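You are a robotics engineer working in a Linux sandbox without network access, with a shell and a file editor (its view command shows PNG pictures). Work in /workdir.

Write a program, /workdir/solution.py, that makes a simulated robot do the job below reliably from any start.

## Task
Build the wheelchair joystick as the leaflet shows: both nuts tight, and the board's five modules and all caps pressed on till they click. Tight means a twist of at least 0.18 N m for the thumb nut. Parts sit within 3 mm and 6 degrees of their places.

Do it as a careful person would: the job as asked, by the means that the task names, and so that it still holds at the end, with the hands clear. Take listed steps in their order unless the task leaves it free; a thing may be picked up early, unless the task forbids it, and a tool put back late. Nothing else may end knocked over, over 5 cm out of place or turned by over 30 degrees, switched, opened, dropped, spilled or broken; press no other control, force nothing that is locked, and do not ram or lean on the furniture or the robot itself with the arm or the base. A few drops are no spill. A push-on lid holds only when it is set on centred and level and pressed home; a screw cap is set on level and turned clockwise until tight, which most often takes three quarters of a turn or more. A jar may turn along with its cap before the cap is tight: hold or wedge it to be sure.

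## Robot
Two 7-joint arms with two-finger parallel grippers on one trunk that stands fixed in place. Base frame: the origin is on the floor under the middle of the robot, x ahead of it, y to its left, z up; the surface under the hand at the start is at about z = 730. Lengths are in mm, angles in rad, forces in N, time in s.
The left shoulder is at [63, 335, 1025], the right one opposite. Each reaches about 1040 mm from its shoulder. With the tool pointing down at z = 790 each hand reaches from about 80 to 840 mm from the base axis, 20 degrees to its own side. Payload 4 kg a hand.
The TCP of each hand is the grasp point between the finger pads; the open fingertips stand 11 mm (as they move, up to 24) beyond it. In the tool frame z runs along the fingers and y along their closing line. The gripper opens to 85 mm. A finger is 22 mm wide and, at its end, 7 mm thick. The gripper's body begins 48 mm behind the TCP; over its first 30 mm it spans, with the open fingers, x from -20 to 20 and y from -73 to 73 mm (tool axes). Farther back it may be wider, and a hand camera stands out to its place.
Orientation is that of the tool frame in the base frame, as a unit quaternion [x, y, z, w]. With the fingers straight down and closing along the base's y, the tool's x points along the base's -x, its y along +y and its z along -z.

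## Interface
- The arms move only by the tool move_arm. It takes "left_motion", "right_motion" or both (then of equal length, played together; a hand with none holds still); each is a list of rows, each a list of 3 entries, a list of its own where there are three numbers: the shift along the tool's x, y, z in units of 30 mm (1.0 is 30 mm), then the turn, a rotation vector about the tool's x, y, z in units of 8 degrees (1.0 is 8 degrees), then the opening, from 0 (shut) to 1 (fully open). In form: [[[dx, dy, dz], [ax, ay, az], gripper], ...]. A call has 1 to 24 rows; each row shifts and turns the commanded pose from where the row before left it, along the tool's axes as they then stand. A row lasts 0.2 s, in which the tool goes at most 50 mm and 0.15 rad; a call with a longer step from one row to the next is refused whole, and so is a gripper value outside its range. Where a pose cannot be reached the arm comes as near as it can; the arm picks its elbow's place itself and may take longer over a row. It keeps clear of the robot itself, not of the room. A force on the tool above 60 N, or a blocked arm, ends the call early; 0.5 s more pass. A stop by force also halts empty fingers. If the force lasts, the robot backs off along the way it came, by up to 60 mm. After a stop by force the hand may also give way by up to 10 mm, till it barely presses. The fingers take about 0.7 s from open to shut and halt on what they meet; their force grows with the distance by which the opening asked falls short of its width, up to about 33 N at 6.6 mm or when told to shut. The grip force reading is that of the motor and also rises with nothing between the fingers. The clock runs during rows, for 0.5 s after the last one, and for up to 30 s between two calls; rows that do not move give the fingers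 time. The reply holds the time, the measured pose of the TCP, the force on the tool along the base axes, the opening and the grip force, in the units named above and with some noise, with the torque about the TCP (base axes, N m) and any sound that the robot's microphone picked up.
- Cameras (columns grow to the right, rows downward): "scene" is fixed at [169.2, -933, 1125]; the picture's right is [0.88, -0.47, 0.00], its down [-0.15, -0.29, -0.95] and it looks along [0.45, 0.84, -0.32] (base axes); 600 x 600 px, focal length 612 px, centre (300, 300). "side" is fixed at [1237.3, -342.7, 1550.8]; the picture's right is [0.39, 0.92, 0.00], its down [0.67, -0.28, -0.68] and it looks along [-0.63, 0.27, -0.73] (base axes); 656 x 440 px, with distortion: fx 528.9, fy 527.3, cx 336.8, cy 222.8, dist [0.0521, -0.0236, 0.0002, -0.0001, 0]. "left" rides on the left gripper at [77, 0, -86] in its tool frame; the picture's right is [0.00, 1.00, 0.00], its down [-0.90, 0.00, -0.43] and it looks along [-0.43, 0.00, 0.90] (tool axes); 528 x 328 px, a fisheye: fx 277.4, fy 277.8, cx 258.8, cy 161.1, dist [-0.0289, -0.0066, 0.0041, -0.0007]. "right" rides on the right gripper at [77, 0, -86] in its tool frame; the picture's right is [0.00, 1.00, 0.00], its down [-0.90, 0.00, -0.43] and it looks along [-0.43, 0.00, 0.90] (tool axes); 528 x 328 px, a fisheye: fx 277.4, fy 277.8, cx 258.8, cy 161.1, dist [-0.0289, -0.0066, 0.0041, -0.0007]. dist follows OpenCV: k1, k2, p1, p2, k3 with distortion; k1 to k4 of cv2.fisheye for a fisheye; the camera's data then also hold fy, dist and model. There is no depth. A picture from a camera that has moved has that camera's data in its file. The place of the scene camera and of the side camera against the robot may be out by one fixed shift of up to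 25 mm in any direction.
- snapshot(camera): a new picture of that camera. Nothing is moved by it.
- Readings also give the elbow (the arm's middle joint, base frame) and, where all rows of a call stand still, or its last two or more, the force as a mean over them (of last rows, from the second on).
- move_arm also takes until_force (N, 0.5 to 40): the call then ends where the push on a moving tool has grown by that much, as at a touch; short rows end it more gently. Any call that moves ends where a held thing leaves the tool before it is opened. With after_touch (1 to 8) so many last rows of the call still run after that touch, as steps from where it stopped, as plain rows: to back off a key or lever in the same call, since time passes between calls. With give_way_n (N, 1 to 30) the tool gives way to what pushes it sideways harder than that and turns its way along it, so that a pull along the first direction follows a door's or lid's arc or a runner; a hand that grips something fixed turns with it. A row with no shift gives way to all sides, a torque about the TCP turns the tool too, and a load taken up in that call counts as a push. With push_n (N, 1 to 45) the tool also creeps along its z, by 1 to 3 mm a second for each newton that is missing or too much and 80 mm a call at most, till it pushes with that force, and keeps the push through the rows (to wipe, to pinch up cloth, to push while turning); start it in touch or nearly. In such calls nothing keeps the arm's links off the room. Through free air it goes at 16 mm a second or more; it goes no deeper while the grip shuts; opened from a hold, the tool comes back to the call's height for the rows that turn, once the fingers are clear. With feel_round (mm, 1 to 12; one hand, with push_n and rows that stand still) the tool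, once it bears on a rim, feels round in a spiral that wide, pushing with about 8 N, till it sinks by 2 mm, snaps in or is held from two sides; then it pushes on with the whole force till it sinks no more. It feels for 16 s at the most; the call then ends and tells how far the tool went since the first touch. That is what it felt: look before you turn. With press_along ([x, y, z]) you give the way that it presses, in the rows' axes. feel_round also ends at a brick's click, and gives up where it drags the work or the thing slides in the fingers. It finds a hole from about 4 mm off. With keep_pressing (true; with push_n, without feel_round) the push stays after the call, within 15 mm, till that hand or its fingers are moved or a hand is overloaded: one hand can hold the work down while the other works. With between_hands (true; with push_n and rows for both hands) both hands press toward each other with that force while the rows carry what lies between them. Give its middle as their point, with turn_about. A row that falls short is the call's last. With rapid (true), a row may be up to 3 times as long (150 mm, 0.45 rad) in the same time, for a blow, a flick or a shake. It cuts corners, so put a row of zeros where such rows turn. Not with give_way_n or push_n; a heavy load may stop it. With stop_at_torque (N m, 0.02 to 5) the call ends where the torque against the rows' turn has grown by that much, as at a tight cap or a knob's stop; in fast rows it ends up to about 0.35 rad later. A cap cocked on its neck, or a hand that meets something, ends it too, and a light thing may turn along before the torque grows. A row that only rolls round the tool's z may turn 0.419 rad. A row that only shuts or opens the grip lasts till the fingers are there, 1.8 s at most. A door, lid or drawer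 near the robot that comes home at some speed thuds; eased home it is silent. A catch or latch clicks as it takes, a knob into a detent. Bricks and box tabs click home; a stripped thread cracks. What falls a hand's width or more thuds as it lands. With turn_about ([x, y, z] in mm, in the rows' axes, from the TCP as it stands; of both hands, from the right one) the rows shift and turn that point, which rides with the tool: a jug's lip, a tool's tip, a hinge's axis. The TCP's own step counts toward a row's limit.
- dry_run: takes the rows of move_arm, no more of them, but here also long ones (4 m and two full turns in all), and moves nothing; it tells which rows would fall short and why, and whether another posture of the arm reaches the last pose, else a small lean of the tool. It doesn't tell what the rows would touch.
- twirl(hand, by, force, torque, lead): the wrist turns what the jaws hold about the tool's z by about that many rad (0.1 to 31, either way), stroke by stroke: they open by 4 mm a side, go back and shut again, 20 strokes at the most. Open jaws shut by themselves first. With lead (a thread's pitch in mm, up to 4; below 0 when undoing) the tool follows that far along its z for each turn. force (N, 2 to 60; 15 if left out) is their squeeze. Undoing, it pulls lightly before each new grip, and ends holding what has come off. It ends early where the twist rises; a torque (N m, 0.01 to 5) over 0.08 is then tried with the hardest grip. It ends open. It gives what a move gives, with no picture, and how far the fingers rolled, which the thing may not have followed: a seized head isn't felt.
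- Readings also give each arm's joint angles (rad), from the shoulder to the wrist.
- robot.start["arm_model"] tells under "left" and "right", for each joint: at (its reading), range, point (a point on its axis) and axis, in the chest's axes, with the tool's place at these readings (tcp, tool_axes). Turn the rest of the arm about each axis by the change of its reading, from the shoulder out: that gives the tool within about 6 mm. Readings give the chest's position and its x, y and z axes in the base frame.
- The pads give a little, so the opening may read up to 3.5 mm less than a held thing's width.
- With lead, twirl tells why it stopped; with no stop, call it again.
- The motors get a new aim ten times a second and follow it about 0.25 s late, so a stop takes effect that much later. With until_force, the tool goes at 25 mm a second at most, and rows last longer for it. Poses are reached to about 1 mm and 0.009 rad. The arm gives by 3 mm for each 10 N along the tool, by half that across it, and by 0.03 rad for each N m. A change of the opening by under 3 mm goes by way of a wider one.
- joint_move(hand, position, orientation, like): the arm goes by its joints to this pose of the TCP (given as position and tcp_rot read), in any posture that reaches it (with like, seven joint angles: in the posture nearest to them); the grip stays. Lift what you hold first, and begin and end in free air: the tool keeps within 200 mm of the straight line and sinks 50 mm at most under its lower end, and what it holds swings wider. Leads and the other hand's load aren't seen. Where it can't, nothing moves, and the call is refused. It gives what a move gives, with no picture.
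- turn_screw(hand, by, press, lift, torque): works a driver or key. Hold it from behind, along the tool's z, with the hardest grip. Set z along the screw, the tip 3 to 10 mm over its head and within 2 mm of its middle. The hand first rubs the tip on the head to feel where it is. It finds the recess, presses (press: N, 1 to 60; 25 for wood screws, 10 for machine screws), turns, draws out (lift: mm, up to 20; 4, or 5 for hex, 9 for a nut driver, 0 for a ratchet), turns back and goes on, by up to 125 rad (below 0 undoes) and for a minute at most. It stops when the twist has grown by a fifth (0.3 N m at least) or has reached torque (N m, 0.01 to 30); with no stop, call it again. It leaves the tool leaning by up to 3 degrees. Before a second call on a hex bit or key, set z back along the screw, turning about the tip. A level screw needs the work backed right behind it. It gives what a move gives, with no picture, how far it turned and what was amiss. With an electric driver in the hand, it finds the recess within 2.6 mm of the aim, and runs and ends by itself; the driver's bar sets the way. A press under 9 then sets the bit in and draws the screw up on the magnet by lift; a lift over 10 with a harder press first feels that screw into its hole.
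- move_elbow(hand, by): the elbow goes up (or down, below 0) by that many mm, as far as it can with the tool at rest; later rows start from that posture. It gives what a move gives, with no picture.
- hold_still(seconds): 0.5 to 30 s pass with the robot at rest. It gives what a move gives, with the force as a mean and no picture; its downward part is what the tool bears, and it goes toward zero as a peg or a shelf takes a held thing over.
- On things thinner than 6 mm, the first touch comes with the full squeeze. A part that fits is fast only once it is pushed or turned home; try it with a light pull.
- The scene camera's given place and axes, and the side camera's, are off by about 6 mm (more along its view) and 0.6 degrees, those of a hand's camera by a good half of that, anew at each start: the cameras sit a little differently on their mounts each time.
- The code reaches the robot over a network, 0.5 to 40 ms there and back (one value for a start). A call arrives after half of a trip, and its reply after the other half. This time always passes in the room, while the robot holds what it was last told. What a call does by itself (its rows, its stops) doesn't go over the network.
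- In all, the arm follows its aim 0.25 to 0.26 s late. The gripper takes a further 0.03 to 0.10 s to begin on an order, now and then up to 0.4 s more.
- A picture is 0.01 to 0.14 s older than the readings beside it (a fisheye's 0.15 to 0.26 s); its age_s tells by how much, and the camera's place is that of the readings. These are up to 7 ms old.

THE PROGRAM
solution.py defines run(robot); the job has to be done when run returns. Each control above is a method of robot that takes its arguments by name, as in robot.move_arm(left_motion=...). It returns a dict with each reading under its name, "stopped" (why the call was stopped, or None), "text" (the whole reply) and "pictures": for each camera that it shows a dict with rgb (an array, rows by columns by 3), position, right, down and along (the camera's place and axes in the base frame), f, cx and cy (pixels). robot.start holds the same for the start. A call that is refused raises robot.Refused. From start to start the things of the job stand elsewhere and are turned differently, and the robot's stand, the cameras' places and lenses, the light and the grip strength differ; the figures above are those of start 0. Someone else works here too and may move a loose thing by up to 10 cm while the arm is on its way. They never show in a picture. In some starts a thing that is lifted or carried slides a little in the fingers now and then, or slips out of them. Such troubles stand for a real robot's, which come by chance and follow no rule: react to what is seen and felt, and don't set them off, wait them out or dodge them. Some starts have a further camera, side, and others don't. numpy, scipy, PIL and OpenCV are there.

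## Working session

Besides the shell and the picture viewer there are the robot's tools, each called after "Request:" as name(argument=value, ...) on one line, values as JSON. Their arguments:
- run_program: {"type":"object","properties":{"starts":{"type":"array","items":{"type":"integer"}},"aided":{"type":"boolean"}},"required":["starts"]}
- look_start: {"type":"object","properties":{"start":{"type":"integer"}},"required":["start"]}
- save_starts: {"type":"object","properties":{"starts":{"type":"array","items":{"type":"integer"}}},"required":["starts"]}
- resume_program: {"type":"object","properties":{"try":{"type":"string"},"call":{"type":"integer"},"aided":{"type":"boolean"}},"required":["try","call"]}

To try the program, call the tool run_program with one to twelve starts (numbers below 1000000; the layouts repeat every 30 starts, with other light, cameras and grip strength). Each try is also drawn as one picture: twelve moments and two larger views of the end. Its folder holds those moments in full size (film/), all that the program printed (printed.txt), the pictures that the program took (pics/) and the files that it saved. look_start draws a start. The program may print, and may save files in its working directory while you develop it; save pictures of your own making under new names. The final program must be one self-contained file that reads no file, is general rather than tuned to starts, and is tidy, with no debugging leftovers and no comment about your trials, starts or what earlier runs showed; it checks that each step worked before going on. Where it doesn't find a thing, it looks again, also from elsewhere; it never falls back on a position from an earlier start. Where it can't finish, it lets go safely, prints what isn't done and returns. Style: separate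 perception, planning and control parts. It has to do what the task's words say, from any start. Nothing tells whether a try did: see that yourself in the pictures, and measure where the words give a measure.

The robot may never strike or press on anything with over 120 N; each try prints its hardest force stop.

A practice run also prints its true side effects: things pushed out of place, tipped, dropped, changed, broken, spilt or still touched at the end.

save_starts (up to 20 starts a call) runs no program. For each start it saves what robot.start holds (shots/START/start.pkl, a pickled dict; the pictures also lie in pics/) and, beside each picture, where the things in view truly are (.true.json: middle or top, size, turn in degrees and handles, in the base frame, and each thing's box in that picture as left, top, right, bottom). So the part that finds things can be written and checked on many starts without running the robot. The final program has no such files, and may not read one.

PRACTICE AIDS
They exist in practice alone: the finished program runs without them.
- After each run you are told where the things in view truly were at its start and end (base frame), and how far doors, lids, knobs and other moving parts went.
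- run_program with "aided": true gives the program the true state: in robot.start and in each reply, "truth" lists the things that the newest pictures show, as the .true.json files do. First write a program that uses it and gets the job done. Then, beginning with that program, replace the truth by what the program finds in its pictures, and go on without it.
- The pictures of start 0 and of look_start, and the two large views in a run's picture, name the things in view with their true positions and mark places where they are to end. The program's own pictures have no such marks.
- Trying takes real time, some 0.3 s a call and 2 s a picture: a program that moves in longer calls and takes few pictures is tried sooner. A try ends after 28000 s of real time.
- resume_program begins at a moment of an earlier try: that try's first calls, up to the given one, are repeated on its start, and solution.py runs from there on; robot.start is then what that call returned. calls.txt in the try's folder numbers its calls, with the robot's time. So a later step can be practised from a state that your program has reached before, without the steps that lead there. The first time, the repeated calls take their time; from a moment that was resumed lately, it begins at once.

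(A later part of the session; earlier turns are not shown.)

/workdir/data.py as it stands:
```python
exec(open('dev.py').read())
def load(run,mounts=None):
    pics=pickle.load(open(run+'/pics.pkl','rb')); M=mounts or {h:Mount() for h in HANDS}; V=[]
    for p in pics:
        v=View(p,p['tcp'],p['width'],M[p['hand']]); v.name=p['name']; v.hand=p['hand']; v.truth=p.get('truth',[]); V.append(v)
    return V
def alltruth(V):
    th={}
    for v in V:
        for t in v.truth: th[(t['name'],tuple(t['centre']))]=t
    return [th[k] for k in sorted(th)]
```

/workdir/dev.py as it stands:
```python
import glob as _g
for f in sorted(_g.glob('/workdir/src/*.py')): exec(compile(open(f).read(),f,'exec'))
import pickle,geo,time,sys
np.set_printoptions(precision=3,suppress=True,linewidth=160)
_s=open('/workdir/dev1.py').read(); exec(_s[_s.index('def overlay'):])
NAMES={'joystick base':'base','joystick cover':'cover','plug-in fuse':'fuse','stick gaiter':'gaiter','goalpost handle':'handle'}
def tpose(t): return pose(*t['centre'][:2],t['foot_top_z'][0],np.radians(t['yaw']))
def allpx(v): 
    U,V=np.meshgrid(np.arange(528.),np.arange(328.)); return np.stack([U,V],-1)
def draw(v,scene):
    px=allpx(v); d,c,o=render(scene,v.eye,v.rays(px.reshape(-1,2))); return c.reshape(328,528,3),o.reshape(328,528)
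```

```bash
cd /workdir && cat src/60_control.py src/70_job.py
```

```text
# ======================================================================================
# Control: the arms
# ======================================================================================

class Setback(Exception):
    """A step did not work out; it can be tried again."""


@dataclass
class Load:
    part: Part
    hold: np.ndarray                # the part in the tool frame
    width: float


class Arm:
    """One arm with its gripper and camera. Moves start from the measured pose, so errors do not add up."""

    def __init__(self, robot, hand, readings):
        self.robot, self.hand, self.readings = robot, hand, readings
        self.mount, self.opening, self.load, self.sounds = Mount(), 85.0, None, []

    def reading(self, name):
        return np.array(self.readings[f"{self.hand}_{name}"], float)

    @property
    def pose(self):
        return rigid(self.reading("position"), Rotation.from_quat(self.reading("tcp_rot")).as_rotvec())

    @property
    def width(self):
        return float(self.reading("gripper_width"))

    @property
    def roll(self):
        return math.pi - SIDES[self.hand] * self.reading("joint angles")[6]

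    @property
    def carried(self):
        return [(self.load.part.shape, self.load.hold)] if self.load else []

    @property
    def bodies(self):
        return hand_bodies(min(85, max(self.width, self.opening)), self.carried)

    def row(self, shift=(0, 0, 0), turn=(0, 0, 0)):
        return [[float(v) / 30 for v in shift], [math.degrees(v) / 8 for v in turn], min(1.0, self.opening / 85)]

    def rows(self, poses, step):
        rows, here = [], self.pose
        for T in poses:
            start, way = here, inverse(here) @ T
            count = math.ceil(max(1, np.linalg.norm(way[:3, 3]) / step, np.linalg.norm(turn_of(way)) / 0.145))
            for share in np.arange(1, count + 1) / count:
                there = start @ rigid(way[:3, 3] * share, turn_of(way) * share)
                way_on, here = inverse(here) @ there, there
                rows.append(self.row(way_on[:3, 3], turn_of(way_on)))
        return rows

    def play(self, rows, **options):
        """Plays rows and tells why they were stopped, if they were."""
        for first in range(0, len(rows), 24):
            reply = self.robot.move_arm(**{f"{self.hand}_motion": rows[first:first + 24]}, **options)
            self.readings.update(reply)
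            self.sounds += [sound for line in reply["text"].splitlines() if line.startswith("heard:")
                            for sound in ("snap", "pop", "crack") if sound in line]
            if self.load and (self.width < self.load.width - 5 or "left the tool" in (reply["stopped"] or "")):
                part, self.load = self.load.part, None
                part.last_place = self.pose[:3, 3]
                raise Setback(f"the {part.name} slipped out of the fingers")
            if reply["stopped"]:
                return reply["stopped"]
        return None

    def move(self, poses, step=48, rest=0):
        """Goes through the poses in free air and rests for so many rows."""
        if self.play(self.rows(poses, step) + [self.row()] * rest):
            raise Setback(f"the {self.hand} arm was stopped on its way")

    def settle(self, T, within=0.45):
        """Comes to rest at T as exactly as the arm allows."""
        for _ in range(2):
            error = inverse(T) @ self.pose
            if np.linalg.norm(error[:2, 3]) < within and abs(error[2, 3]) < 2 and np.linalg.norm(turn_of(error)) < 0.005:
                return
            self.move([T], 20, rest=2)
        if np.linalg.norm(self.pose[:3, 3] - T[:3, 3]) > 3:
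            raise Setback(f"the {self.hand} arm fell short")

    def advance(self, T, step, force):
        """Goes towards T till the push on the tool has grown by force; tells whether it did."""
        return bool(self.play(self.rows([T], step), until_force=force))

    def feel_in(self):
        """Lets a held part that bears on a rim find its way in."""
        self.play([self.row()] * 2, push_n=8, feel_round=5)

    def set_opening(self, opening, rest=1):
        self.opening = opening
        self.play([self.row()] * rest)

    def let_go(self, opening):
        self.load = None
        self.set_opening(opening, 2)

    def turn(self, angle, opening, rest=0, **options):
        """Sets the opening, then rolls about the tool's axis; tells whether that was stopped."""
        wait, self.opening = opening != self.opening, opening
        count = math.ceil(abs(angle) / 0.41)
        rows = [self.row()] * wait + [self.row(turn=(0, 0, angle / count))] * count + [self.row()] * rest
        return bool(self.play(rows, **options))

    def twist(self):
        """The torque against a clockwise turn, as the mean of some readings."""
        torques = []
        for _ in range(3):
            torques.append(self.reading("wrist_torque")[2])
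            self.play([self.row()])
        return np.mean(torques + [self.reading("wrist_torque")[2]])

    def look(self):
        picture = self.robot.snapshot(camera=self.hand)["pictures"][self.hand]
        return View(picture, self.reading("position"), min(85.0, self.width), self.mount, self.carried)
# ======================================================================================
# The job
# ======================================================================================

OVERVIEWS = ((520, -40), (580, 190), (540, 420))    # x, and y towards the hand's own side
OVERVIEW_HEIGHT = 1060.0
ATTEMPTS = 9
TIGHT = 0.18


class Failure(Exception):
    """The job cannot be finished."""


class Job:
    def __init__(self, robot):
        readings = dict(robot.start)
        self.arms = {hand: Arm(robot, hand, readings) for hand in HANDS}
        self.arm, self.scene = self.arms["right"], Scene()

    # ---- getting about

    def travel(self, goal, opening=None, rest=0, margin=16):
        arm = self.arm
        bodies = hand_bodies(max(arm.width, opening)) if opening else arm.bodies
        route = plan_route(self.scene, arm.hand, arm.pose, arm.roll, goal, bodies, margin)
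        if opening and opening != arm.opening:
            arm.move(route[:1], 25)
            arm.opening, route = opening, route[1:]
        arm.move(route, 30 if arm.load else 48, rest)

    def park(self):
        side = SIDES[self.arm.hand]
        self.travel(tool_pose((400, 520 * side, 980), 2.2 * side))

    def use(self, hand):
        if hand != self.arm.hand:
            self.park()
            self.arm = self.arms[hand]

    def withdraw(self, distance=LOOK_BACK):
        """Draws the hand straight back till it is clear of everything, and comes to rest."""
        arm = self.arm
        T = arm.pose
        arm.move([cleared(arm.bodies, backed(T, distance), self.scene.shapes(), 8, -T[:3, 2])], 20, rest=3)

    # ---- finding things

    def overview(self):
        """Pictures of the whole table: each hand takes those of its own side, then makes room."""
        views = {}
        other = next(hand for hand in HANDS if hand != self.arm.hand)
        for hand, places in ((self.arm.hand, OVERVIEWS[2:]), (other, OVERVIEWS), (self.arm.hand, OVERVIEWS[1::-1])):
            self.arm = self.arms[hand]
            for x, y in places:
                self.travel(tool_pose((x, y * SIDES[hand], OVERVIEW_HEIGHT), math.pi / 2 * SIDES[hand]), 85, rest=3)
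                views.setdefault(hand, []).append(self.arm.look())
        return views

    def search_table(self, views):
        scene, table = self.scene, Map(sum(views.values(), []), (620, -30), (400, 700))
        if scene.leaflet.pose is None:
            scene.leaflet.pose = table.leaflet()
        search(table, scene, [part for part in scene.loose() if part.pose is None and not self.holds(part)])

    def holds(self, part):
        return bool(self.arm.load) and self.arm.load.part is part

    def survey(self):
        """Finds everything, and calibrates each camera on a group of parts that it sees from three sides."""
        scene, views = self.scene, self.overview()
        self.search_table(views)
        for hand in sorted(HANDS, key=lambda hand: hand != self.arm.hand):
            self.use(hand)
            things = [part for part in scene.parts if part.pose is not None]
            for T in plan_calibration(scene, hand, things, self.arm.bodies):
                self.travel(T, rest=3)
                views[hand].append(self.arm.look())
            if calibrate(views[hand], things) > 0.6:
                raise Failure(f"the {hand} camera could not be calibrated")
        if any(part.pose is None for part in scene.parts):
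            self.search_table(views)
        places = [part.pose[:2, 3] for part in scene.parts if part.pose is not None]
        scene.area = cv2.convexHull(np.float32(places))
        scene.note_rest()

    def seek(self, part):
        """Looks for a part round its last place, from two sides, and then all over the table."""
        scene, views = self.scene, []
        if part.last_place is not None:
            hands = [self.arm.hand] if self.arm.load else HANDS
            options = {hand: plan_vantages(scene, hand, part.last_place, 200, self.arm.bodies) for hand in hands}
            hand = min(hands, key=lambda h: options[h][0][0] + (h != self.arm.hand) if options[h] else NO_WAY)
            self.use(hand)
            for T in spread_out(hand, options[hand], 2, self.arm.roll):
                self.travel(T, None if self.arm.load else 85, rest=3)
                views.append(self.arm.look())
                search(Map(views, part.last_place, (150 + part.shape.radius,) * 2), scene, [part])
                if part.pose is not None:
                    return
        if self.arm.load:
            raise Setback(f"the {part.name} is not where it was")
        self.park()
        self.search_table(self.overview())
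        if part.pose is None:
            raise Setback(f"the {part.name} was not found")

    def measure(self, view, part):
        """Measures a part in a view; tells whether it was there."""
        T = locate(view, self.scene, part)
        if T is None:
            part.lose()
        else:
            part.pose = T
            self.scene.note_rest()
        return T is not None

    # ---- handling parts

    def plan(self, part):
        transfer = plan_base_move(self.scene) if part is self.scene.base else plan_transfer(
            self.scene, part, self.arm.hand)
        if transfer is None:
            raise Setback(f"no way was found to move the {part.name}")
        return transfer

    def pick(self, part):
        """Looks at a part from close by, grips it and lifts it; returns the transfer that it is for."""
        scene, transfer = self.scene, self.plan(part)
        self.use(transfer.hand)
        arm, tool, opening = self.arm, transfer.pick.tool, transfer.pick.opening
        self.travel(cleared(hand_bodies(opening), backed(tool, LOOK_BACK), scene.shapes(), 16, -tool[:3, 2]), opening, 3)
        view = arm.look()
        there = self.measure(view, part)
        review(view, scene)
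        if not there or scene.base.pose is None:
            raise Setback(f"the {'base' if there else part.name} has been moved")
        transfer = self.plan(part)
        if transfer.hand != arm.hand:
            raise Setback(f"the {part.name} is better taken with the other hand")
        tool, opening = transfer.pick.tool, transfer.pick.opening
        above = cleared(hand_bodies(opening), backed(tool, 12), scene.shapes(), 8, -tool[:3, 2])
        self.travel(above, opening, 2, margin=7)
        if arm.advance(backed(tool, 3), 5, 4):
            raise Setback(f"the fingers met something beside the {part.name}")
        arm.move([tool], 5, rest=3)
        view = arm.look()
        if not still_there(view, scene, part):
            raise Setback(f"the {part.name} is not between the fingers")
        error = (inverse(arm.pose) @ part.pose - inverse(tool) @ part.pose)[:3, 3]
        arm.set_opening(0, 2)
        if abs(arm.width - transfer.width) > 1.3:
            self.tell_apart(view, part)
            raise Setback(f"the fingers did not shut on the {part.name}")
        arm.load, part.pose = Load(part, shifted(transfer.hold, error * (1, 0, 1)), arm.width), None
        arm.move([shifted(arm.pose, 22 * UP)], 11)
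        return transfer

    def tell_apart(self, view, part):
        """Swaps a part for one that looks like it and has the width that the fingers have found."""
        for other in self.scene.loose():
            if other is not part and not other.period and abs(other.grips[0].width - self.arm.width) < 0.8:
                if match(view, other.shape, [part.pose], 3, light=0.8)[0] > 0.85:
                    part.pose, other.pose = other.pose, part.pose
                    return

    def set_down(self, spot):
        """Sets the held part down on the table at that stop."""
        arm, scene, part = self.arm, self.scene, self.arm.load.part
        above = cleared(arm.bodies, shifted(spot.tool, 12 * UP), scene.shapes(), 8)
        self.travel(above, rest=2)
        arm.settle(above, 1.5)
        if not arm.advance(shifted(spot.tool, -8 * UP), 2.5, 3):
            raise Setback(f"the {part.name} met no table")
        T = arm.pose @ arm.load.hold
        if T[2, 3] > TABLE + 8:
            raise Setback(f"something lies under the {part.name}")
        arm.let_go(spot.opening)
        part.pose = pose(*T[:2, 3], TABLE, yaw_of(T))
        self.withdraw()

    def aim(self, part):
        """Measures the held part and its seat; returns the stop there and the way off the seat."""
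        arm, scene, load = self.arm, self.scene, self.arm.load
        for _ in range(3):
            if scene.base.pose is None:
                self.seek(scene.base)
            stops = seat_stops(scene, arm.hand, part, load.hold, load.width)
            if not stops:
                raise Setback(f"the seat of the {part.name} cannot be reached")
            stop = min(stops, key=lambda stop: stop.cost + 0.15 * abs(roll_of(arm.hand, stop.tool) - arm.roll))
            in_base = inverse(scene.base.pose @ part.seat) @ stop.tool @ load.hold
            self.travel(plan_seat_view(scene, arm.hand, part, stop.tool, arm.bodies), rest=3)
            view = arm.look()
            if self.measure(view, scene.base):
                hold, share = measure_hold(view, part, load.hold)
                seat, way_off = measure_seat(view, scene, part)
                stop.tool = pose(*seat[:3, 3], yaw_of(seat)) @ in_base @ inverse(load.hold)
                return replace(stop, tool=shifted(stop.tool, UP * part.thread)), way_off
        raise Setback("the base is not where it was")

    def seat(self, part):
        """Lowers the held part onto its seat; returns the stop there."""
        arm = self.arm
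        for _ in range(3):
            stop, way_off = self.aim(part)
            above = cleared(arm.bodies, shifted(stop.tool, 8 * way_off), self.scene.shapes(), 7, way_off)
            self.travel(above, rest=2, margin=6)
            arm.settle(above)
            arm.sounds.clear()
            touched = (arm.advance(shifted(stop.tool, 4 * way_off), 2.5, 2.5)
                       or arm.advance(shifted(stop.tool, -4 * UP), 1.2, 2))
            if touched and arm.pose[2, 3] > stop.tool[2, 3] + 2.2:
                arm.feel_in()
            if touched and arm.pose[2, 3] < stop.tool[2, 3] + 2.2 and (not part.clicks or self.press()):
                return stop
            if self.clicked():
                return stop
            self.withdraw(10)
        raise Setback(f"the {part.name} did not go onto its seat")

    def clicked(self):
        return self.arm.sounds[-1:] == ["snap"]

    def press(self):
        """Presses the held part on, harder and harder, till it clicks."""
        for force in (11, 16, 22):
            if not self.clicked():
                self.arm.advance(shifted(self.arm.pose, -UP * (3 + force / 3)), 0.8, force)
        return self.clicked()

    def screw_down(self, part, tool):
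        """Turns a nut that stands on its thread down, stroke by stroke, till it is tight."""
        arm, wide, gentle = self.arm, self.arm.width + 8, self.arm.width - 2.5
        arm.let_go(wide)
        tool = shifted(tool, -UP * (part.thread - 2))
        first, stroke = plan_stroke(self.scene, arm.hand, tool, wide)
        if stroke < 0.6:
            raise Failure(f"there is no room to turn the {part.name}")
        self.travel(first, rest=2, margin=3.5)
        arm.settle(first, 0.7)
        turned = 0.0
        while turned < 60:
            stopped = arm.turn(stroke, gentle, stop_at_torque=0.1)
            turned += max(0.3, roll_of(arm.hand, first) - roll_of(arm.hand, arm.pose))
            arm.turn(roll_of(arm.hand, arm.pose) - roll_of(arm.hand, first) or 0.01, wide)
            if stopped and self.tighten(first, stroke, wide):
                return
        raise Failure(f"the {part.name} did not get tight")

    def tighten(self, first, stroke, wide):
        """Turns a nut on with the hardest grip; tells whether it took well over the twist that is asked."""
        arm, best = self.arm, 0.0
        arm.move([first], 5, rest=2)
        for _ in range(int(min(stroke, 1.2) / 0.06)):
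            arm.turn(0.06, 0, rest=2)
            if arm.reading("wrist_torque")[2] > TIGHT + 0.03:
                best = max(best, arm.twist())
            if best > TIGHT + 0.08:
                break
        arm.set_opening(wide, 2)
        arm.move([first], 5, rest=2)
        return best > TIGHT + 0.03

    def fit(self, part):
        stop = self.seat(part)
        if part.thread:
            self.screw_down(part, stop.tool)
        else:
            self.arm.let_go(stop.opening)
        self.scene.attach(part)
        self.withdraw()
        self.arm.look()

    def recover(self):
        """Draws back after a setback and sets down what the hand still holds."""
        arm = self.arm
        if arm.load:
            self.withdraw(15)
            part, hold, width = arm.load.part, arm.load.hold, arm.load.width
            spot = plan_spot(self.scene, part, arm.hand, hold, width, arm.pose @ hold, arm.pose[:2, 3])
            if spot is None:
                raise Failure(f"there is no room to set the {part.name} down")
            self.set_down(spot)
        else:
            arm.set_opening(max(arm.opening, arm.width + 8) if arm.opening < arm.width else arm.opening)
            self.withdraw(30)

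    def install(self, part):
        """Brings a part to its seat, by way of a spot on the table if need be, and tries again after setbacks."""
        scene, troubled = self.scene, False
        for _ in range(ATTEMPTS):
            try:
                if troubled:
                    self.recover()
                troubled = False
                for needed in (scene.base, part):
                    if needed.pose is None:
                        self.seek(needed)
                transfer = self.pick(part if seats_in_reach(scene.base.pose, 705) else scene.base)
                if transfer.spot is None:
                    return self.fit(part)
                self.set_down(transfer.spot)
            except Setback as setback:
                print(f"Setback: {setback}.")
                troubled = True
        raise Failure(f"the {part.name} could not be fitted")

    def build(self):
        self.survey()
        for part in self.scene.parts[1:]:
            self.install(part)
            print(f"Fitted the {part.name}.")
        self.park()


def run(robot):
    job = Job(robot)
    try:
        job.build()
    except (Failure, Setback, robot.Refused) as failure:
        print(f"Stopped: {failure}.")
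```

```bash
cd /workdir; cat mk.sh devlog.py spies.py ed.py lg.sh
```

```text
#!/bin/sh
# mk.sh [dev]: builds solution.py
cd /workdir; python3 - "$@" <<'P'
import sys,glob
s='\n\n'.join(open(f).read().rstrip('\n')+'\n' for f in sorted(glob.glob('src/*.py')))
if len(sys.argv)>1:
    s+=open('devlog.py').read().replace("exec(open('/workdir/spies.py').read())",open('spies.py').read())
    for f in sys.argv[2:]: s+='\n'+open(f).read()
open('solution.py','w').write(s); print(len(s.splitlines()),'lines')
P


# ---------------------------------------------------------------- development logging
import pickle as _pk, sys as _sys, time as _time, traceback as _tb
_LOG = open('log.txt', 'w'); _PICS = open('views.pkl', 'wb'); _MOVES = open('moves.pkl', 'wb'); _S = dict(job=None, n=0, calls=0, t=0)
def log(*a):
    print(*a, file=_LOG, flush=True)
def _where(skip=2):
    f = _sys._getframe(skip); names = []
    while f and len(names) < 6:
        n = f.f_code.co_name
        if n in ('build', 'run'): break
        if n not in ('play', 'install', '_wrapped', 'call'): names.append(n)
        f = f.f_back
    return '.'.join(names[::-1])
def _f(v, n=1): return '[' + ' '.join('%.*f' % (n, x) for x in v) + ']'
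class _Robot:
    def __init__(s, r): s.r = r; s.start = r.start; s.Refused = r.Refused
    def __getattr__(s, name):
        def call(**kw):
            rep = getattr(s.r, name)(**kw); _S['calls'] += 1
            h = 'left' if 'left_motion' in kw or kw.get('camera') == 'left' or kw.get('hand') == 'left' else 'right'
            _S['t'] = rep.get('t', _S['t'])
            if name == 'snapshot':
                job = _S['job']; arm = job.arms.get(kw['camera']); sc = job.scene; pic = dict(rep['pictures'][kw['camera']])
                pic['rgb'] = cv2.imencode('.png', pic['rgb'])[1]
                if arm:
                    pic.update(tcp=arm.reading('position'), width=min(85., arm.width), hand=h, name=_where(), truth=rep.get('truth', []), t=_S['t'], call=_S['calls'],
                           mount=arm.mount.pose.copy(), load=(arm.load.part.name, arm.load.hold.copy()) if arm.load else None,
                           belief={p.name: p.pose for p in (*sc.parts, sc.rest, sc.leaflet)}, fitted=[p.name for p in sc.parts if p.fitted])
                    _pk.dump(pic, _PICS); _PICS.flush()
                log('#%d t%.0f PIC %d %s %s' % (_S['calls'], _S['t'], _S['n'], h, _where())); _S['n'] += 1; _S['truth'] = rep.get('truth', [])
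            else:
                _pk.dump(dict(name=name, kw=kw, where=_where(), hand=h, aim=_S.get('aim'), rep={k: v for k, v in rep.items() if k not in ('pictures',)}), _MOVES); _MOVES.flush()
                o = ' '.join('%s=%s' % (k, round(v, 2) if isinstance(v, float) else v) for k, v in kw.items() if 'motion' not in k)
                extra = [l for l in rep['text'].splitlines() if l.startswith('heard') or 'short' in l or 'felt' in l]
                R = Rotation.from_quat(rep[h + '_tcp_rot']).as_matrix()
                log('#%d t%.0f %s %s r%d %s p%s y%.2f w%.1f F%s Tz%.2f %s %s' % (_S['calls'], _S['t'], h[0], _where(), len(kw.get(h + '_motion', [])), o, _f(rep[h + '_position']) + (' e' + _f(rep[h + '_position'] - _S['aim'][:3, 3]) if _S.get('aim') is not None and np.linalg.norm(rep[h + '_position'] - _S['aim'][:3, 3]) < 15 else ''),
                    math.atan2(-R[1, 0], -R[0, 0]), rep[h + '_gripper_width'], _f(rep.get(h + '_mean force', rep[h + '_wrist_force'])), rep[h + '_wrist_torque'][2],
                    'STOP ' + rep['stopped'][:150] if rep['stopped'] else '', ' | '.join(extra)[:300]))
            return rep
        return call
def _spy(name, show):
    old = globals()[name]
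    def _wrapped(*a, **k):
        t = _time.process_time(); out = old(*a, **k)
        try: log('   >', name, show(out, *a, **k), 'cpu %.1f' % (_time.process_time() - t))
        except Exception as e: log('   >', name, 'logerr', repr(e))
        return out
    globals()[name] = _wrapped
def _p(T): return 'None' if T is None else '%s yaw %.1f lean %.1f' % (_f(T[:3, 3]), math.degrees(yaw_of(T)), math.degrees(lean_of(T)))
def _true(T):
    if T is None: return ''
    t = min(_S.get('truth') or [None], key=lambda t: t and math.dist(t['centre'][:2], T[:2, 3]) + 0.3 * abs(t['foot_top_z'][0] - T[2, 3]))
    return '' if t is None else 'TRUE %s %s z%.0f yaw %.0f tilt %.0f' % (t['name'], _f(t['centre'][:2], 0), t['foot_top_z'][0], t['yaw'], t['tilt'])
exec(open('/workdir/spies.py').read())
_print = print
def print(*a, **k):
    _print(*a, **k)
    if 'file' not in k: _print('***', *a, file=_LOG, flush=True)
_init = Job.__init__
def _job_init(self, robot): _init(self, robot); _S['job'] = self
Job.__init__ = _job_init
_rows = Arm.rows
def _arm_rows(self, poses, step): _S['aim'] = poses[-1]; return _rows(self, poses, step)
Arm.rows = _arm_rows
_run = run
def run(robot):
    try: _run(_Robot(robot))
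    except Exception: print(_tb.format_exc())
    print('time %.0f calls %d pics %d cpu %.0f' % (_S['t'], _S['calls'], _S['n'], _time.process_time()))
_spy('locate', lambda T, view, scene, thing: '%s %s moved %s %s' % (thing.name, _p(T), '' if T is None else _f((T - thing.pose)[:2, 3]), _true(T)))
_spy('calibrate', lambda r, views, things: 'residual %.2f mount %s %s' % (r, _f((inverse(Mount().pose) @ views[0].mount.pose)[:3, 3]), _f(np.degrees(turn_of(inverse(Mount().pose) @ views[0].mount.pose)), 2)))
_spy('review', lambda gone, *a: [t.name for t in gone])
_spy('search', lambda r, table, scene, wanted: ''.join('\n        %s %s %s' % (t.name, _p(t.pose), _true(t.pose)) for t in wanted) if len(wanted) < 4 else 'missing %s' % [t.name for t in wanted if t.pose is None])
_spy('measure_hold', lambda r, view, part, hold: '%s shift %s turn %s share %.2f' % (part.name, _f((r[0] - hold)[:3, 3]), _f(np.degrees(turn_of(r[0] @ inverse(hold)))), r[1]))
_spy('measure_seat', lambda r, view, scene, part: '%s off %s %s' % (part.name, _f((inverse(scene.base.pose @ part.seat) @ r[0])[:3, 3], 2), _p(r[0])))
_spy('plan_transfer', lambda t, scene, part, a: part.name + (' none' if t is None else ' %s cost %.1f open %.1f %s' % (t.hand, t.pick.cost, t.pick.opening, 'ferry to ' + _f(t.spot.tool[:2, 3], 0) if t.spot else '')))
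_spy('plan_stroke', lambda r, *a: '%.2f' % r[1])
_spy('still_there', lambda r, view, scene, part: '%s %s score %.2f off %s' % (part.name, r, *(lambda m: (m[0], _f((m[1] - part.pose)[:2, 3])))(match(view, part.shape, [part.pose], 8, scene.shapes(part), light=0.8))))
def sub(path,old,new,count=1):
    p='/workdir/src/'+path; s=open(p).read()
    assert s.count(old)>=1,(path,old[:60])
    assert count!=1 or s.count(old)==1,('many',path,old[:60])
    open(p,'w').write(s.replace(old,new))
def between(path,start,end,new):
    """replaces from start up to (not including) end"""
    p='/workdir/src/'+path; s=open(p).read(); i=s.index(start); j=len(s) if end is None else s.index(end,i+1)
    open(p,'w').write(s[:i]+new+s[j:])
#!/bin/sh
# lg.sh RUN_START from to : compact log between two patterns / line numbers
f=runs/$(echo $1 | sed 's/_/_start/')/log.txt
sed -n "$2,$3p" $f | sed -e 's/STOP stopped in row \([0-9]*\) ([a-z]* hand): the force on the tool changed by as much as was asked[^|]*lies o[a-z ]*/TOUCH\1 /; s/ cpu [0-9.]*$//; s/ lean 0.0//; s/  */ /g; s/until_force/uf/; s/fit.seat.//' | cut -c1-${4:-190}
```

```bash
cd /workdir && cat fake.py t13.py rv.py; ls runs | tail -30
```

```text
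"""Kinematic stand-in for the robot (development only)."""
exec(open('data.py').read())
CAM=geo.start(0)['pictures']['left']
class Refused(Exception): pass
class Fake:
    Refused=Refused
    def __init__(s,layout,poses,seed=0,events=None):
        s.rng=np.random.default_rng(seed); st=geo.start(layout); s.t=0; s.snaps=0; s.events=events or {}
        s.T={h:rigid(st[h+'_position'],Rotation.from_quat(st[h+'_tcp_rot']).as_rotvec()) for h in HANDS}
        s.roll={h:math.pi-SIDES[h]*st[h+'_joint angles'][6] for h in HANDS}
        s.roll={h:s.roll[h]+wrap(roll_of(h,s.T[h])-s.roll[h]) for h in HANDS}
        s.w={h:85. for h in HANDS}; s.held={h:None for h in HANDS}; s.torque=0
        s.sc=Scene(); s.all=s.sc.parts+[s.sc.rest,s.sc.leaflet]
        for p in s.all: p.pose=poses[p.name].copy(); p.on=False; p.angle=0; p.snapped=False
        s.M={h:Mount() for h in HANDS}
        for h in HANDS: s.M[h].pose=s.M[h].pose@rigid(s.rng.normal(0,[1.5,1.5,3]),s.rng.normal(0,0.004,3))
        s.start=s.reply(); s.hits={}; s.carried=0; s.lifts=0
    def reply(s,stopped=None,heard=()):
        r={'stopped':stopped,'text':'\n'.join('heard: '+x for x in heard),'t':s.t,'pictures':{}}
        for h in HANDS:
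            r.update({h+'_position':s.T[h][:3,3].round(1).tolist(),h+'_tcp_rot':Rotation.from_matrix(s.T[h][:3,:3]).as_quat().round(3).tolist(),h+'_gripper_width':s.w[h],
                h+'_joint angles':[0]*6+[SIDES[h]*(math.pi-s.roll[h])],h+'_wrist_torque':[0,0,s.torque],h+'_wrist_force':[0,0,0]})
        return r
    def seat_of(s,p):
        for q in s.sc.parts[1:]:
            if q is p or (q.thread and p.thread):
                S=s.sc.base.pose@q.seat
                if math.dist(S[:2,3],p.pose[:2,3])<3: return S
    def support(s,p):
        S=s.seat_of(p)
        if S is not None: return S[2,3]+p.thread*(1-min(1,p.angle/38.7))
        if p.name=='circuit board' and math.dist(p.pose[:2,3],s.sc.rest.pose[:2,3])<10: return TABLE+14
        return TABLE
    def put(s,p,T):
        if p is s.sc.base:
            for q in s.sc.parts:
                if q.on: q.pose=T@inverse(p.pose)@q.pose
        p.pose=T
    def move_arm(s,left_motion=None,right_motion=None,until_force=None,stop_at_torque=None,**kw):
        h='left' if left_motion else 'right'; rows=left_motion or right_motion; assert 1<=len(rows)<=24; heard=[]; s.t+=0.5
        for d,a,g in rows:
            d=np.array(d)*30; a=np.radians(np.array(a)*8); assert 0<=g<=1 and np.linalg.norm(d)<=50 and np.linalg.norm(a)<=(0.419 if not a[:2].any() and not d.any() else 0.15),(d,a)
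            s.t+=max(0.2,np.linalg.norm(d)/25 if until_force else 0); T0=s.T[h]; T=T0@rigid(d,a)
            if s.held[h] and g*85>s.w[h]+1:
                p=s.held[h][0]; s.held[h]=None; s.torque=0; z=s.support(p)
                if p.pose[2,3]-z>2: print('   FAKE dropped',p.name,p.pose[2,3]-z)
                s.put(p,pose(*p.pose[:2,3],z,yaw_of(p.pose))); p.on=s.seat_of(p) is not None
            if not s.held[h]:
                w0=s.w[h]; s.w[h]=g*85
                for p in s.sc.parts:
                    H=inverse(T0)@p.pose
                    if np.linalg.norm(H[:3,3])>90: continue
                    P=apply(H,p.shape.edges(apply(inverse(H),[300,0,0]))[0]); P=P[(abs(P[:,0])<11)&(P[:,2]<finger_tip(max(0,w0-14))-0.2)&(P[:,2]>-12)]
                    if len(P)>3 and abs(P[:,1]).max()<w0/2+1 and g*85<np.ptp(P[:,1]) and (not p.on or p.thread or np.ptp(P[:,1])>15):
                        wd=np.ptp(P[:,1]); wd=min([gr.width for gr in p.grips if abs(gr.width-wd)<(1.5 if p.name!='gaiter' else 20)] or [wd])
                        H[1,3]-=(P[:,1].max()+P[:,1].min())/2; s.held[h]=(p,H); s.w[h]=wd; p.on=False; s.lifts+=1; s.carried=0; break
            w=np.linalg.norm(wrist_of(h,T))
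            if w>725 or w<250: s.hits['reach %s'%h]=round(w)
            s.roll[h]+=wrap(roll_of(h,T)-s.roll[h])
            if not -0.1<s.roll[h]<6.38: s.hits['roll %s'%h]=round(s.roll[h],2)
            s.T[h]=T; bodies=hand_bodies(s.w[h]); p=None
            if s.held[h]:
                p,H=s.held[h]; s.put(p,T@H); s.carried+=np.linalg.norm(d)
                ev=s.events.get(s.lifts)
                if ev and s.carried>ev[1]:
                    del s.events[s.lifts]
                    if ev[0]=='slip':
                        s.held[h]=None; s.w[h]=0; s.put(p,pose(*p.pose[:2,3],TABLE,yaw_of(p.pose))@(ev[2] if len(ev)>2 else np.eye(4))); print('   FAKE slip',p.name); return s.reply('the held thing left the tool')
                    if ev[0]=='slide': s.held[h]=(p,ev[2]@H); print('   FAKE slide',p.name)
                    if ev[0]=='base': s.put(s.sc.base,s.sc.base.pose@ev[2]); print('   FAKE base moved')
                if p.thread and s.seat_of(p) is not None and not d.any() and p.pose[2,3]<s.support(p)+1:
                    p.angle+=a[2]; s.held[h]=(p,inverse(T)@shifted(p.pose,UP*(s.support(p)-p.pose[2,3]))); s.torque=0.3*(p.angle>38.7)
                    if s.torque and stop_at_torque: return s.reply('torque')
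                under=s.support(p)-min(p.pose[2,3],p.pose[2,3] if p.pose[2,2]>0.95 else apply(p.pose,p.shape.points)[:,2].min())
                if under>0 and d.any() and T[2,3]<T0[2,3]:
                    s.T[h]=shifted(T,UP*under); s.put(p,s.T[h]@H)
                    if not until_force: s.hits['ram '+p.name]=under
                    elif until_force>10 and p.clicks: heard=['snap']; p.snapped=True
                    if until_force: return s.reply('force',heard)
                if s.seat_of(p) is None and p.pose[2,3]>s.support(p)+3: bodies=bodies+[(p.shape,H)]
            for q in s.all:
                if q is not p and not(p is s.sc.base and q.on) and not (getattr(q,'thread',0) and q.on and s.w[h]<26) and clearance(bodies,s.T[h],[(q.shape,q.pose)],0.3)<0.3: s.hits['hit %s %s'%(q.name,p.name if p else '')]=round(s.t)
            o='left' if h=='right' else 'right'
            if np.linalg.norm((s.T[h]-s.T[o])[:2,3])<170: s.hits['arms']=round(s.t)
        return s.reply(None,heard)
    def snapshot(s,camera):
        h=camera; s.snaps+=1; C=s.T[h]@Mount().pose
        pic=dict(CAM,right=C[:3,0],down=C[:3,1],along=C[:3,2],position=C[:3,3]); v=View(pic,s.T[h][:3,3],s.w[h],s.M[h])
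        sc=[(hand_shape(round(s.w[h])),s.T[h])]+[(p.shape,p.pose) for p in s.all if p is not s.sc.leaflet]+[(SHEET,s.sc.leaflet.pose)]
        im=blur(draw(v,sc)[0],0.8)*1.02+s.rng.normal(0,2,(328,528,3)); pic['rgb']=np.clip(im,0,255).astype(np.uint8)
        return {'pictures':{h:pic}}
SHEET=Shape().box((0,3),span(420),(0,297),(150,150,160)).finish()
def layout_poses(n):
    return pickle.load(open('tmp/layouts.pkl','rb'))[n]
def report(f):
    bad=[]
    for p in f.sc.parts[1:]:
        S=f.seat_of(p)
        if S is None or abs(p.pose[2,3]-S[2,3])>1 or (p.clicks and not p.snapped) or (p.period and abs(wrap(yaw_of(p.pose)-yaw_of(S),p.period))>0.05): bad.append(p.name)
    return 't %.0f snaps %d lifts %d bad %s hits %s'%(f.t,f.snaps,f.lifts,bad,f.hits)
if __name__=='__main__':
    for n in map(int,sys.argv[1:]):
        t=time.time(); f=Fake(n,layout_poses(n),n); run(f); print('LAYOUT',n,'cpu %.0f'%(time.time()-t),report(f),flush=True)
exec(open('fake.py').read().split("if __name__")[0])
import traceback
def prepared(n,upto,events=None):
    """a Job whose scene is the truth, with parts before upto fitted"""
    f=Fake(n,layout_poses(n),n,events); job=Job(f); sc=job.scene
    for h in HANDS: job.arms[h].mount.pose=f.M[h].pose.copy()
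    for p,q in zip(sc.parts+[sc.rest,sc.leaflet],f.all): p.pose=q.pose.copy()
    sc.area=cv2.convexHull(np.float32([p.pose[:2,3] for p in sc.parts]))
    for p,q in zip(sc.parts[1:upto],f.all[1:upto]):
        q.pose=sc.base.pose@q.seat; q.on=q.snapped=True; q.angle=40; sc.attach(p)
    job.arm=job.arms['left']; job.park(); job.arm=job.arms['right']; f.hits={}
    return f,job
if __name__=='__main__' and sys.argv[0]=='t13.py':
    for n in map(int,sys.argv[1:]):
        f,job=prepared(n,1); job.survey=lambda:None; t=time.time()
        try: job.build()
        except Exception: traceback.print_exc()
        print('LAYOUT',n,'cpu %.0f'%(time.time()-t),report(f),flush=True)
"""loads the views of a run"""
exec(open('/workdir/dev.py').read())
import glob
def rundir(r):
    r=str(r); return r if '/' in r else sorted(glob.glob('/workdir/runs/%s_start%s'%(('*',r) if '_' not in r else tuple(r.split('_')))))[-1]
def views(r):
    out=[]; f=open(rundir(r)+'/views.pkl','rb'); parts={p.name:p for p in make_parts()}
    while True:
        try: p=pickle.load(f)
        except Exception: break
        p['rgb']=cv2.imdecode(p['rgb'],1); m=Mount(); m.pose=p['mount']
        v=View(p,p['tcp'],p['width'],m,[(parts[p['load'][0]].shape,p['load'][1])] if p['load'] else [])
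        v.raw=p; v.name=p['name']; v.hand=p['hand']; v.truth=p['truth']; v.i=len(out); out.append(v)
    return out
def scene_of(v):
    sc=Scene()
    for p in (*sc.parts,sc.rest,sc.leaflet): p.pose=v.raw['belief'].get(p.name)
    for p in sc.parts:
        if p.name in v.raw['fitted']: sc.attach(p)
    return sc
def img(v,label=None,crop=None):
    im=v.rgb[::-1,::-1,::-1].astype(np.uint8).copy()
    if crop: x0,y0,x1,y1,s=crop; im=cv2.resize(im[y0:y1,x0:x1],None,fx=s,fy=s,interpolation=cv2.INTER_CUBIC)
    cv2.putText(im,label or '%d %s'%(v.i,v.name[-28:]),(5,im.shape[0]-8),0,0.5,(0,0,255),1,cv2.LINE_AA); return im
if __name__=='__main__' and len(sys.argv)>1 and sys.argv[0]=='rv.py':
    ims=[]; crop=None
    for a in sys.argv[1:]:
        if a.startswith('c='): crop=tuple(map(int,a[2:].split(','))); continue
        r,idx=a.split(':'); V=views(r); ims+=[img(V[int(i)],'%s:%s %s'%(r,i,V[int(i)].name[-22:]),crop) for i in idx.split(',')]
    tile(ims,'/workdir/tmp/a.png',1600)
004_start9
005_start9
006_start9
007_start2
008_start13
009_start11
010_start30
010_start31
010_start32
010_start33
010_start34
010_start35
010_start36
010_start37
010_start38
010_start39
010_start40
010_start41
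011_start101
011_start131
011_start41
011_start71
012_start1
012_start2
012_start3
012_start4
013_start3
013_start4
013_start5
013_start6
```

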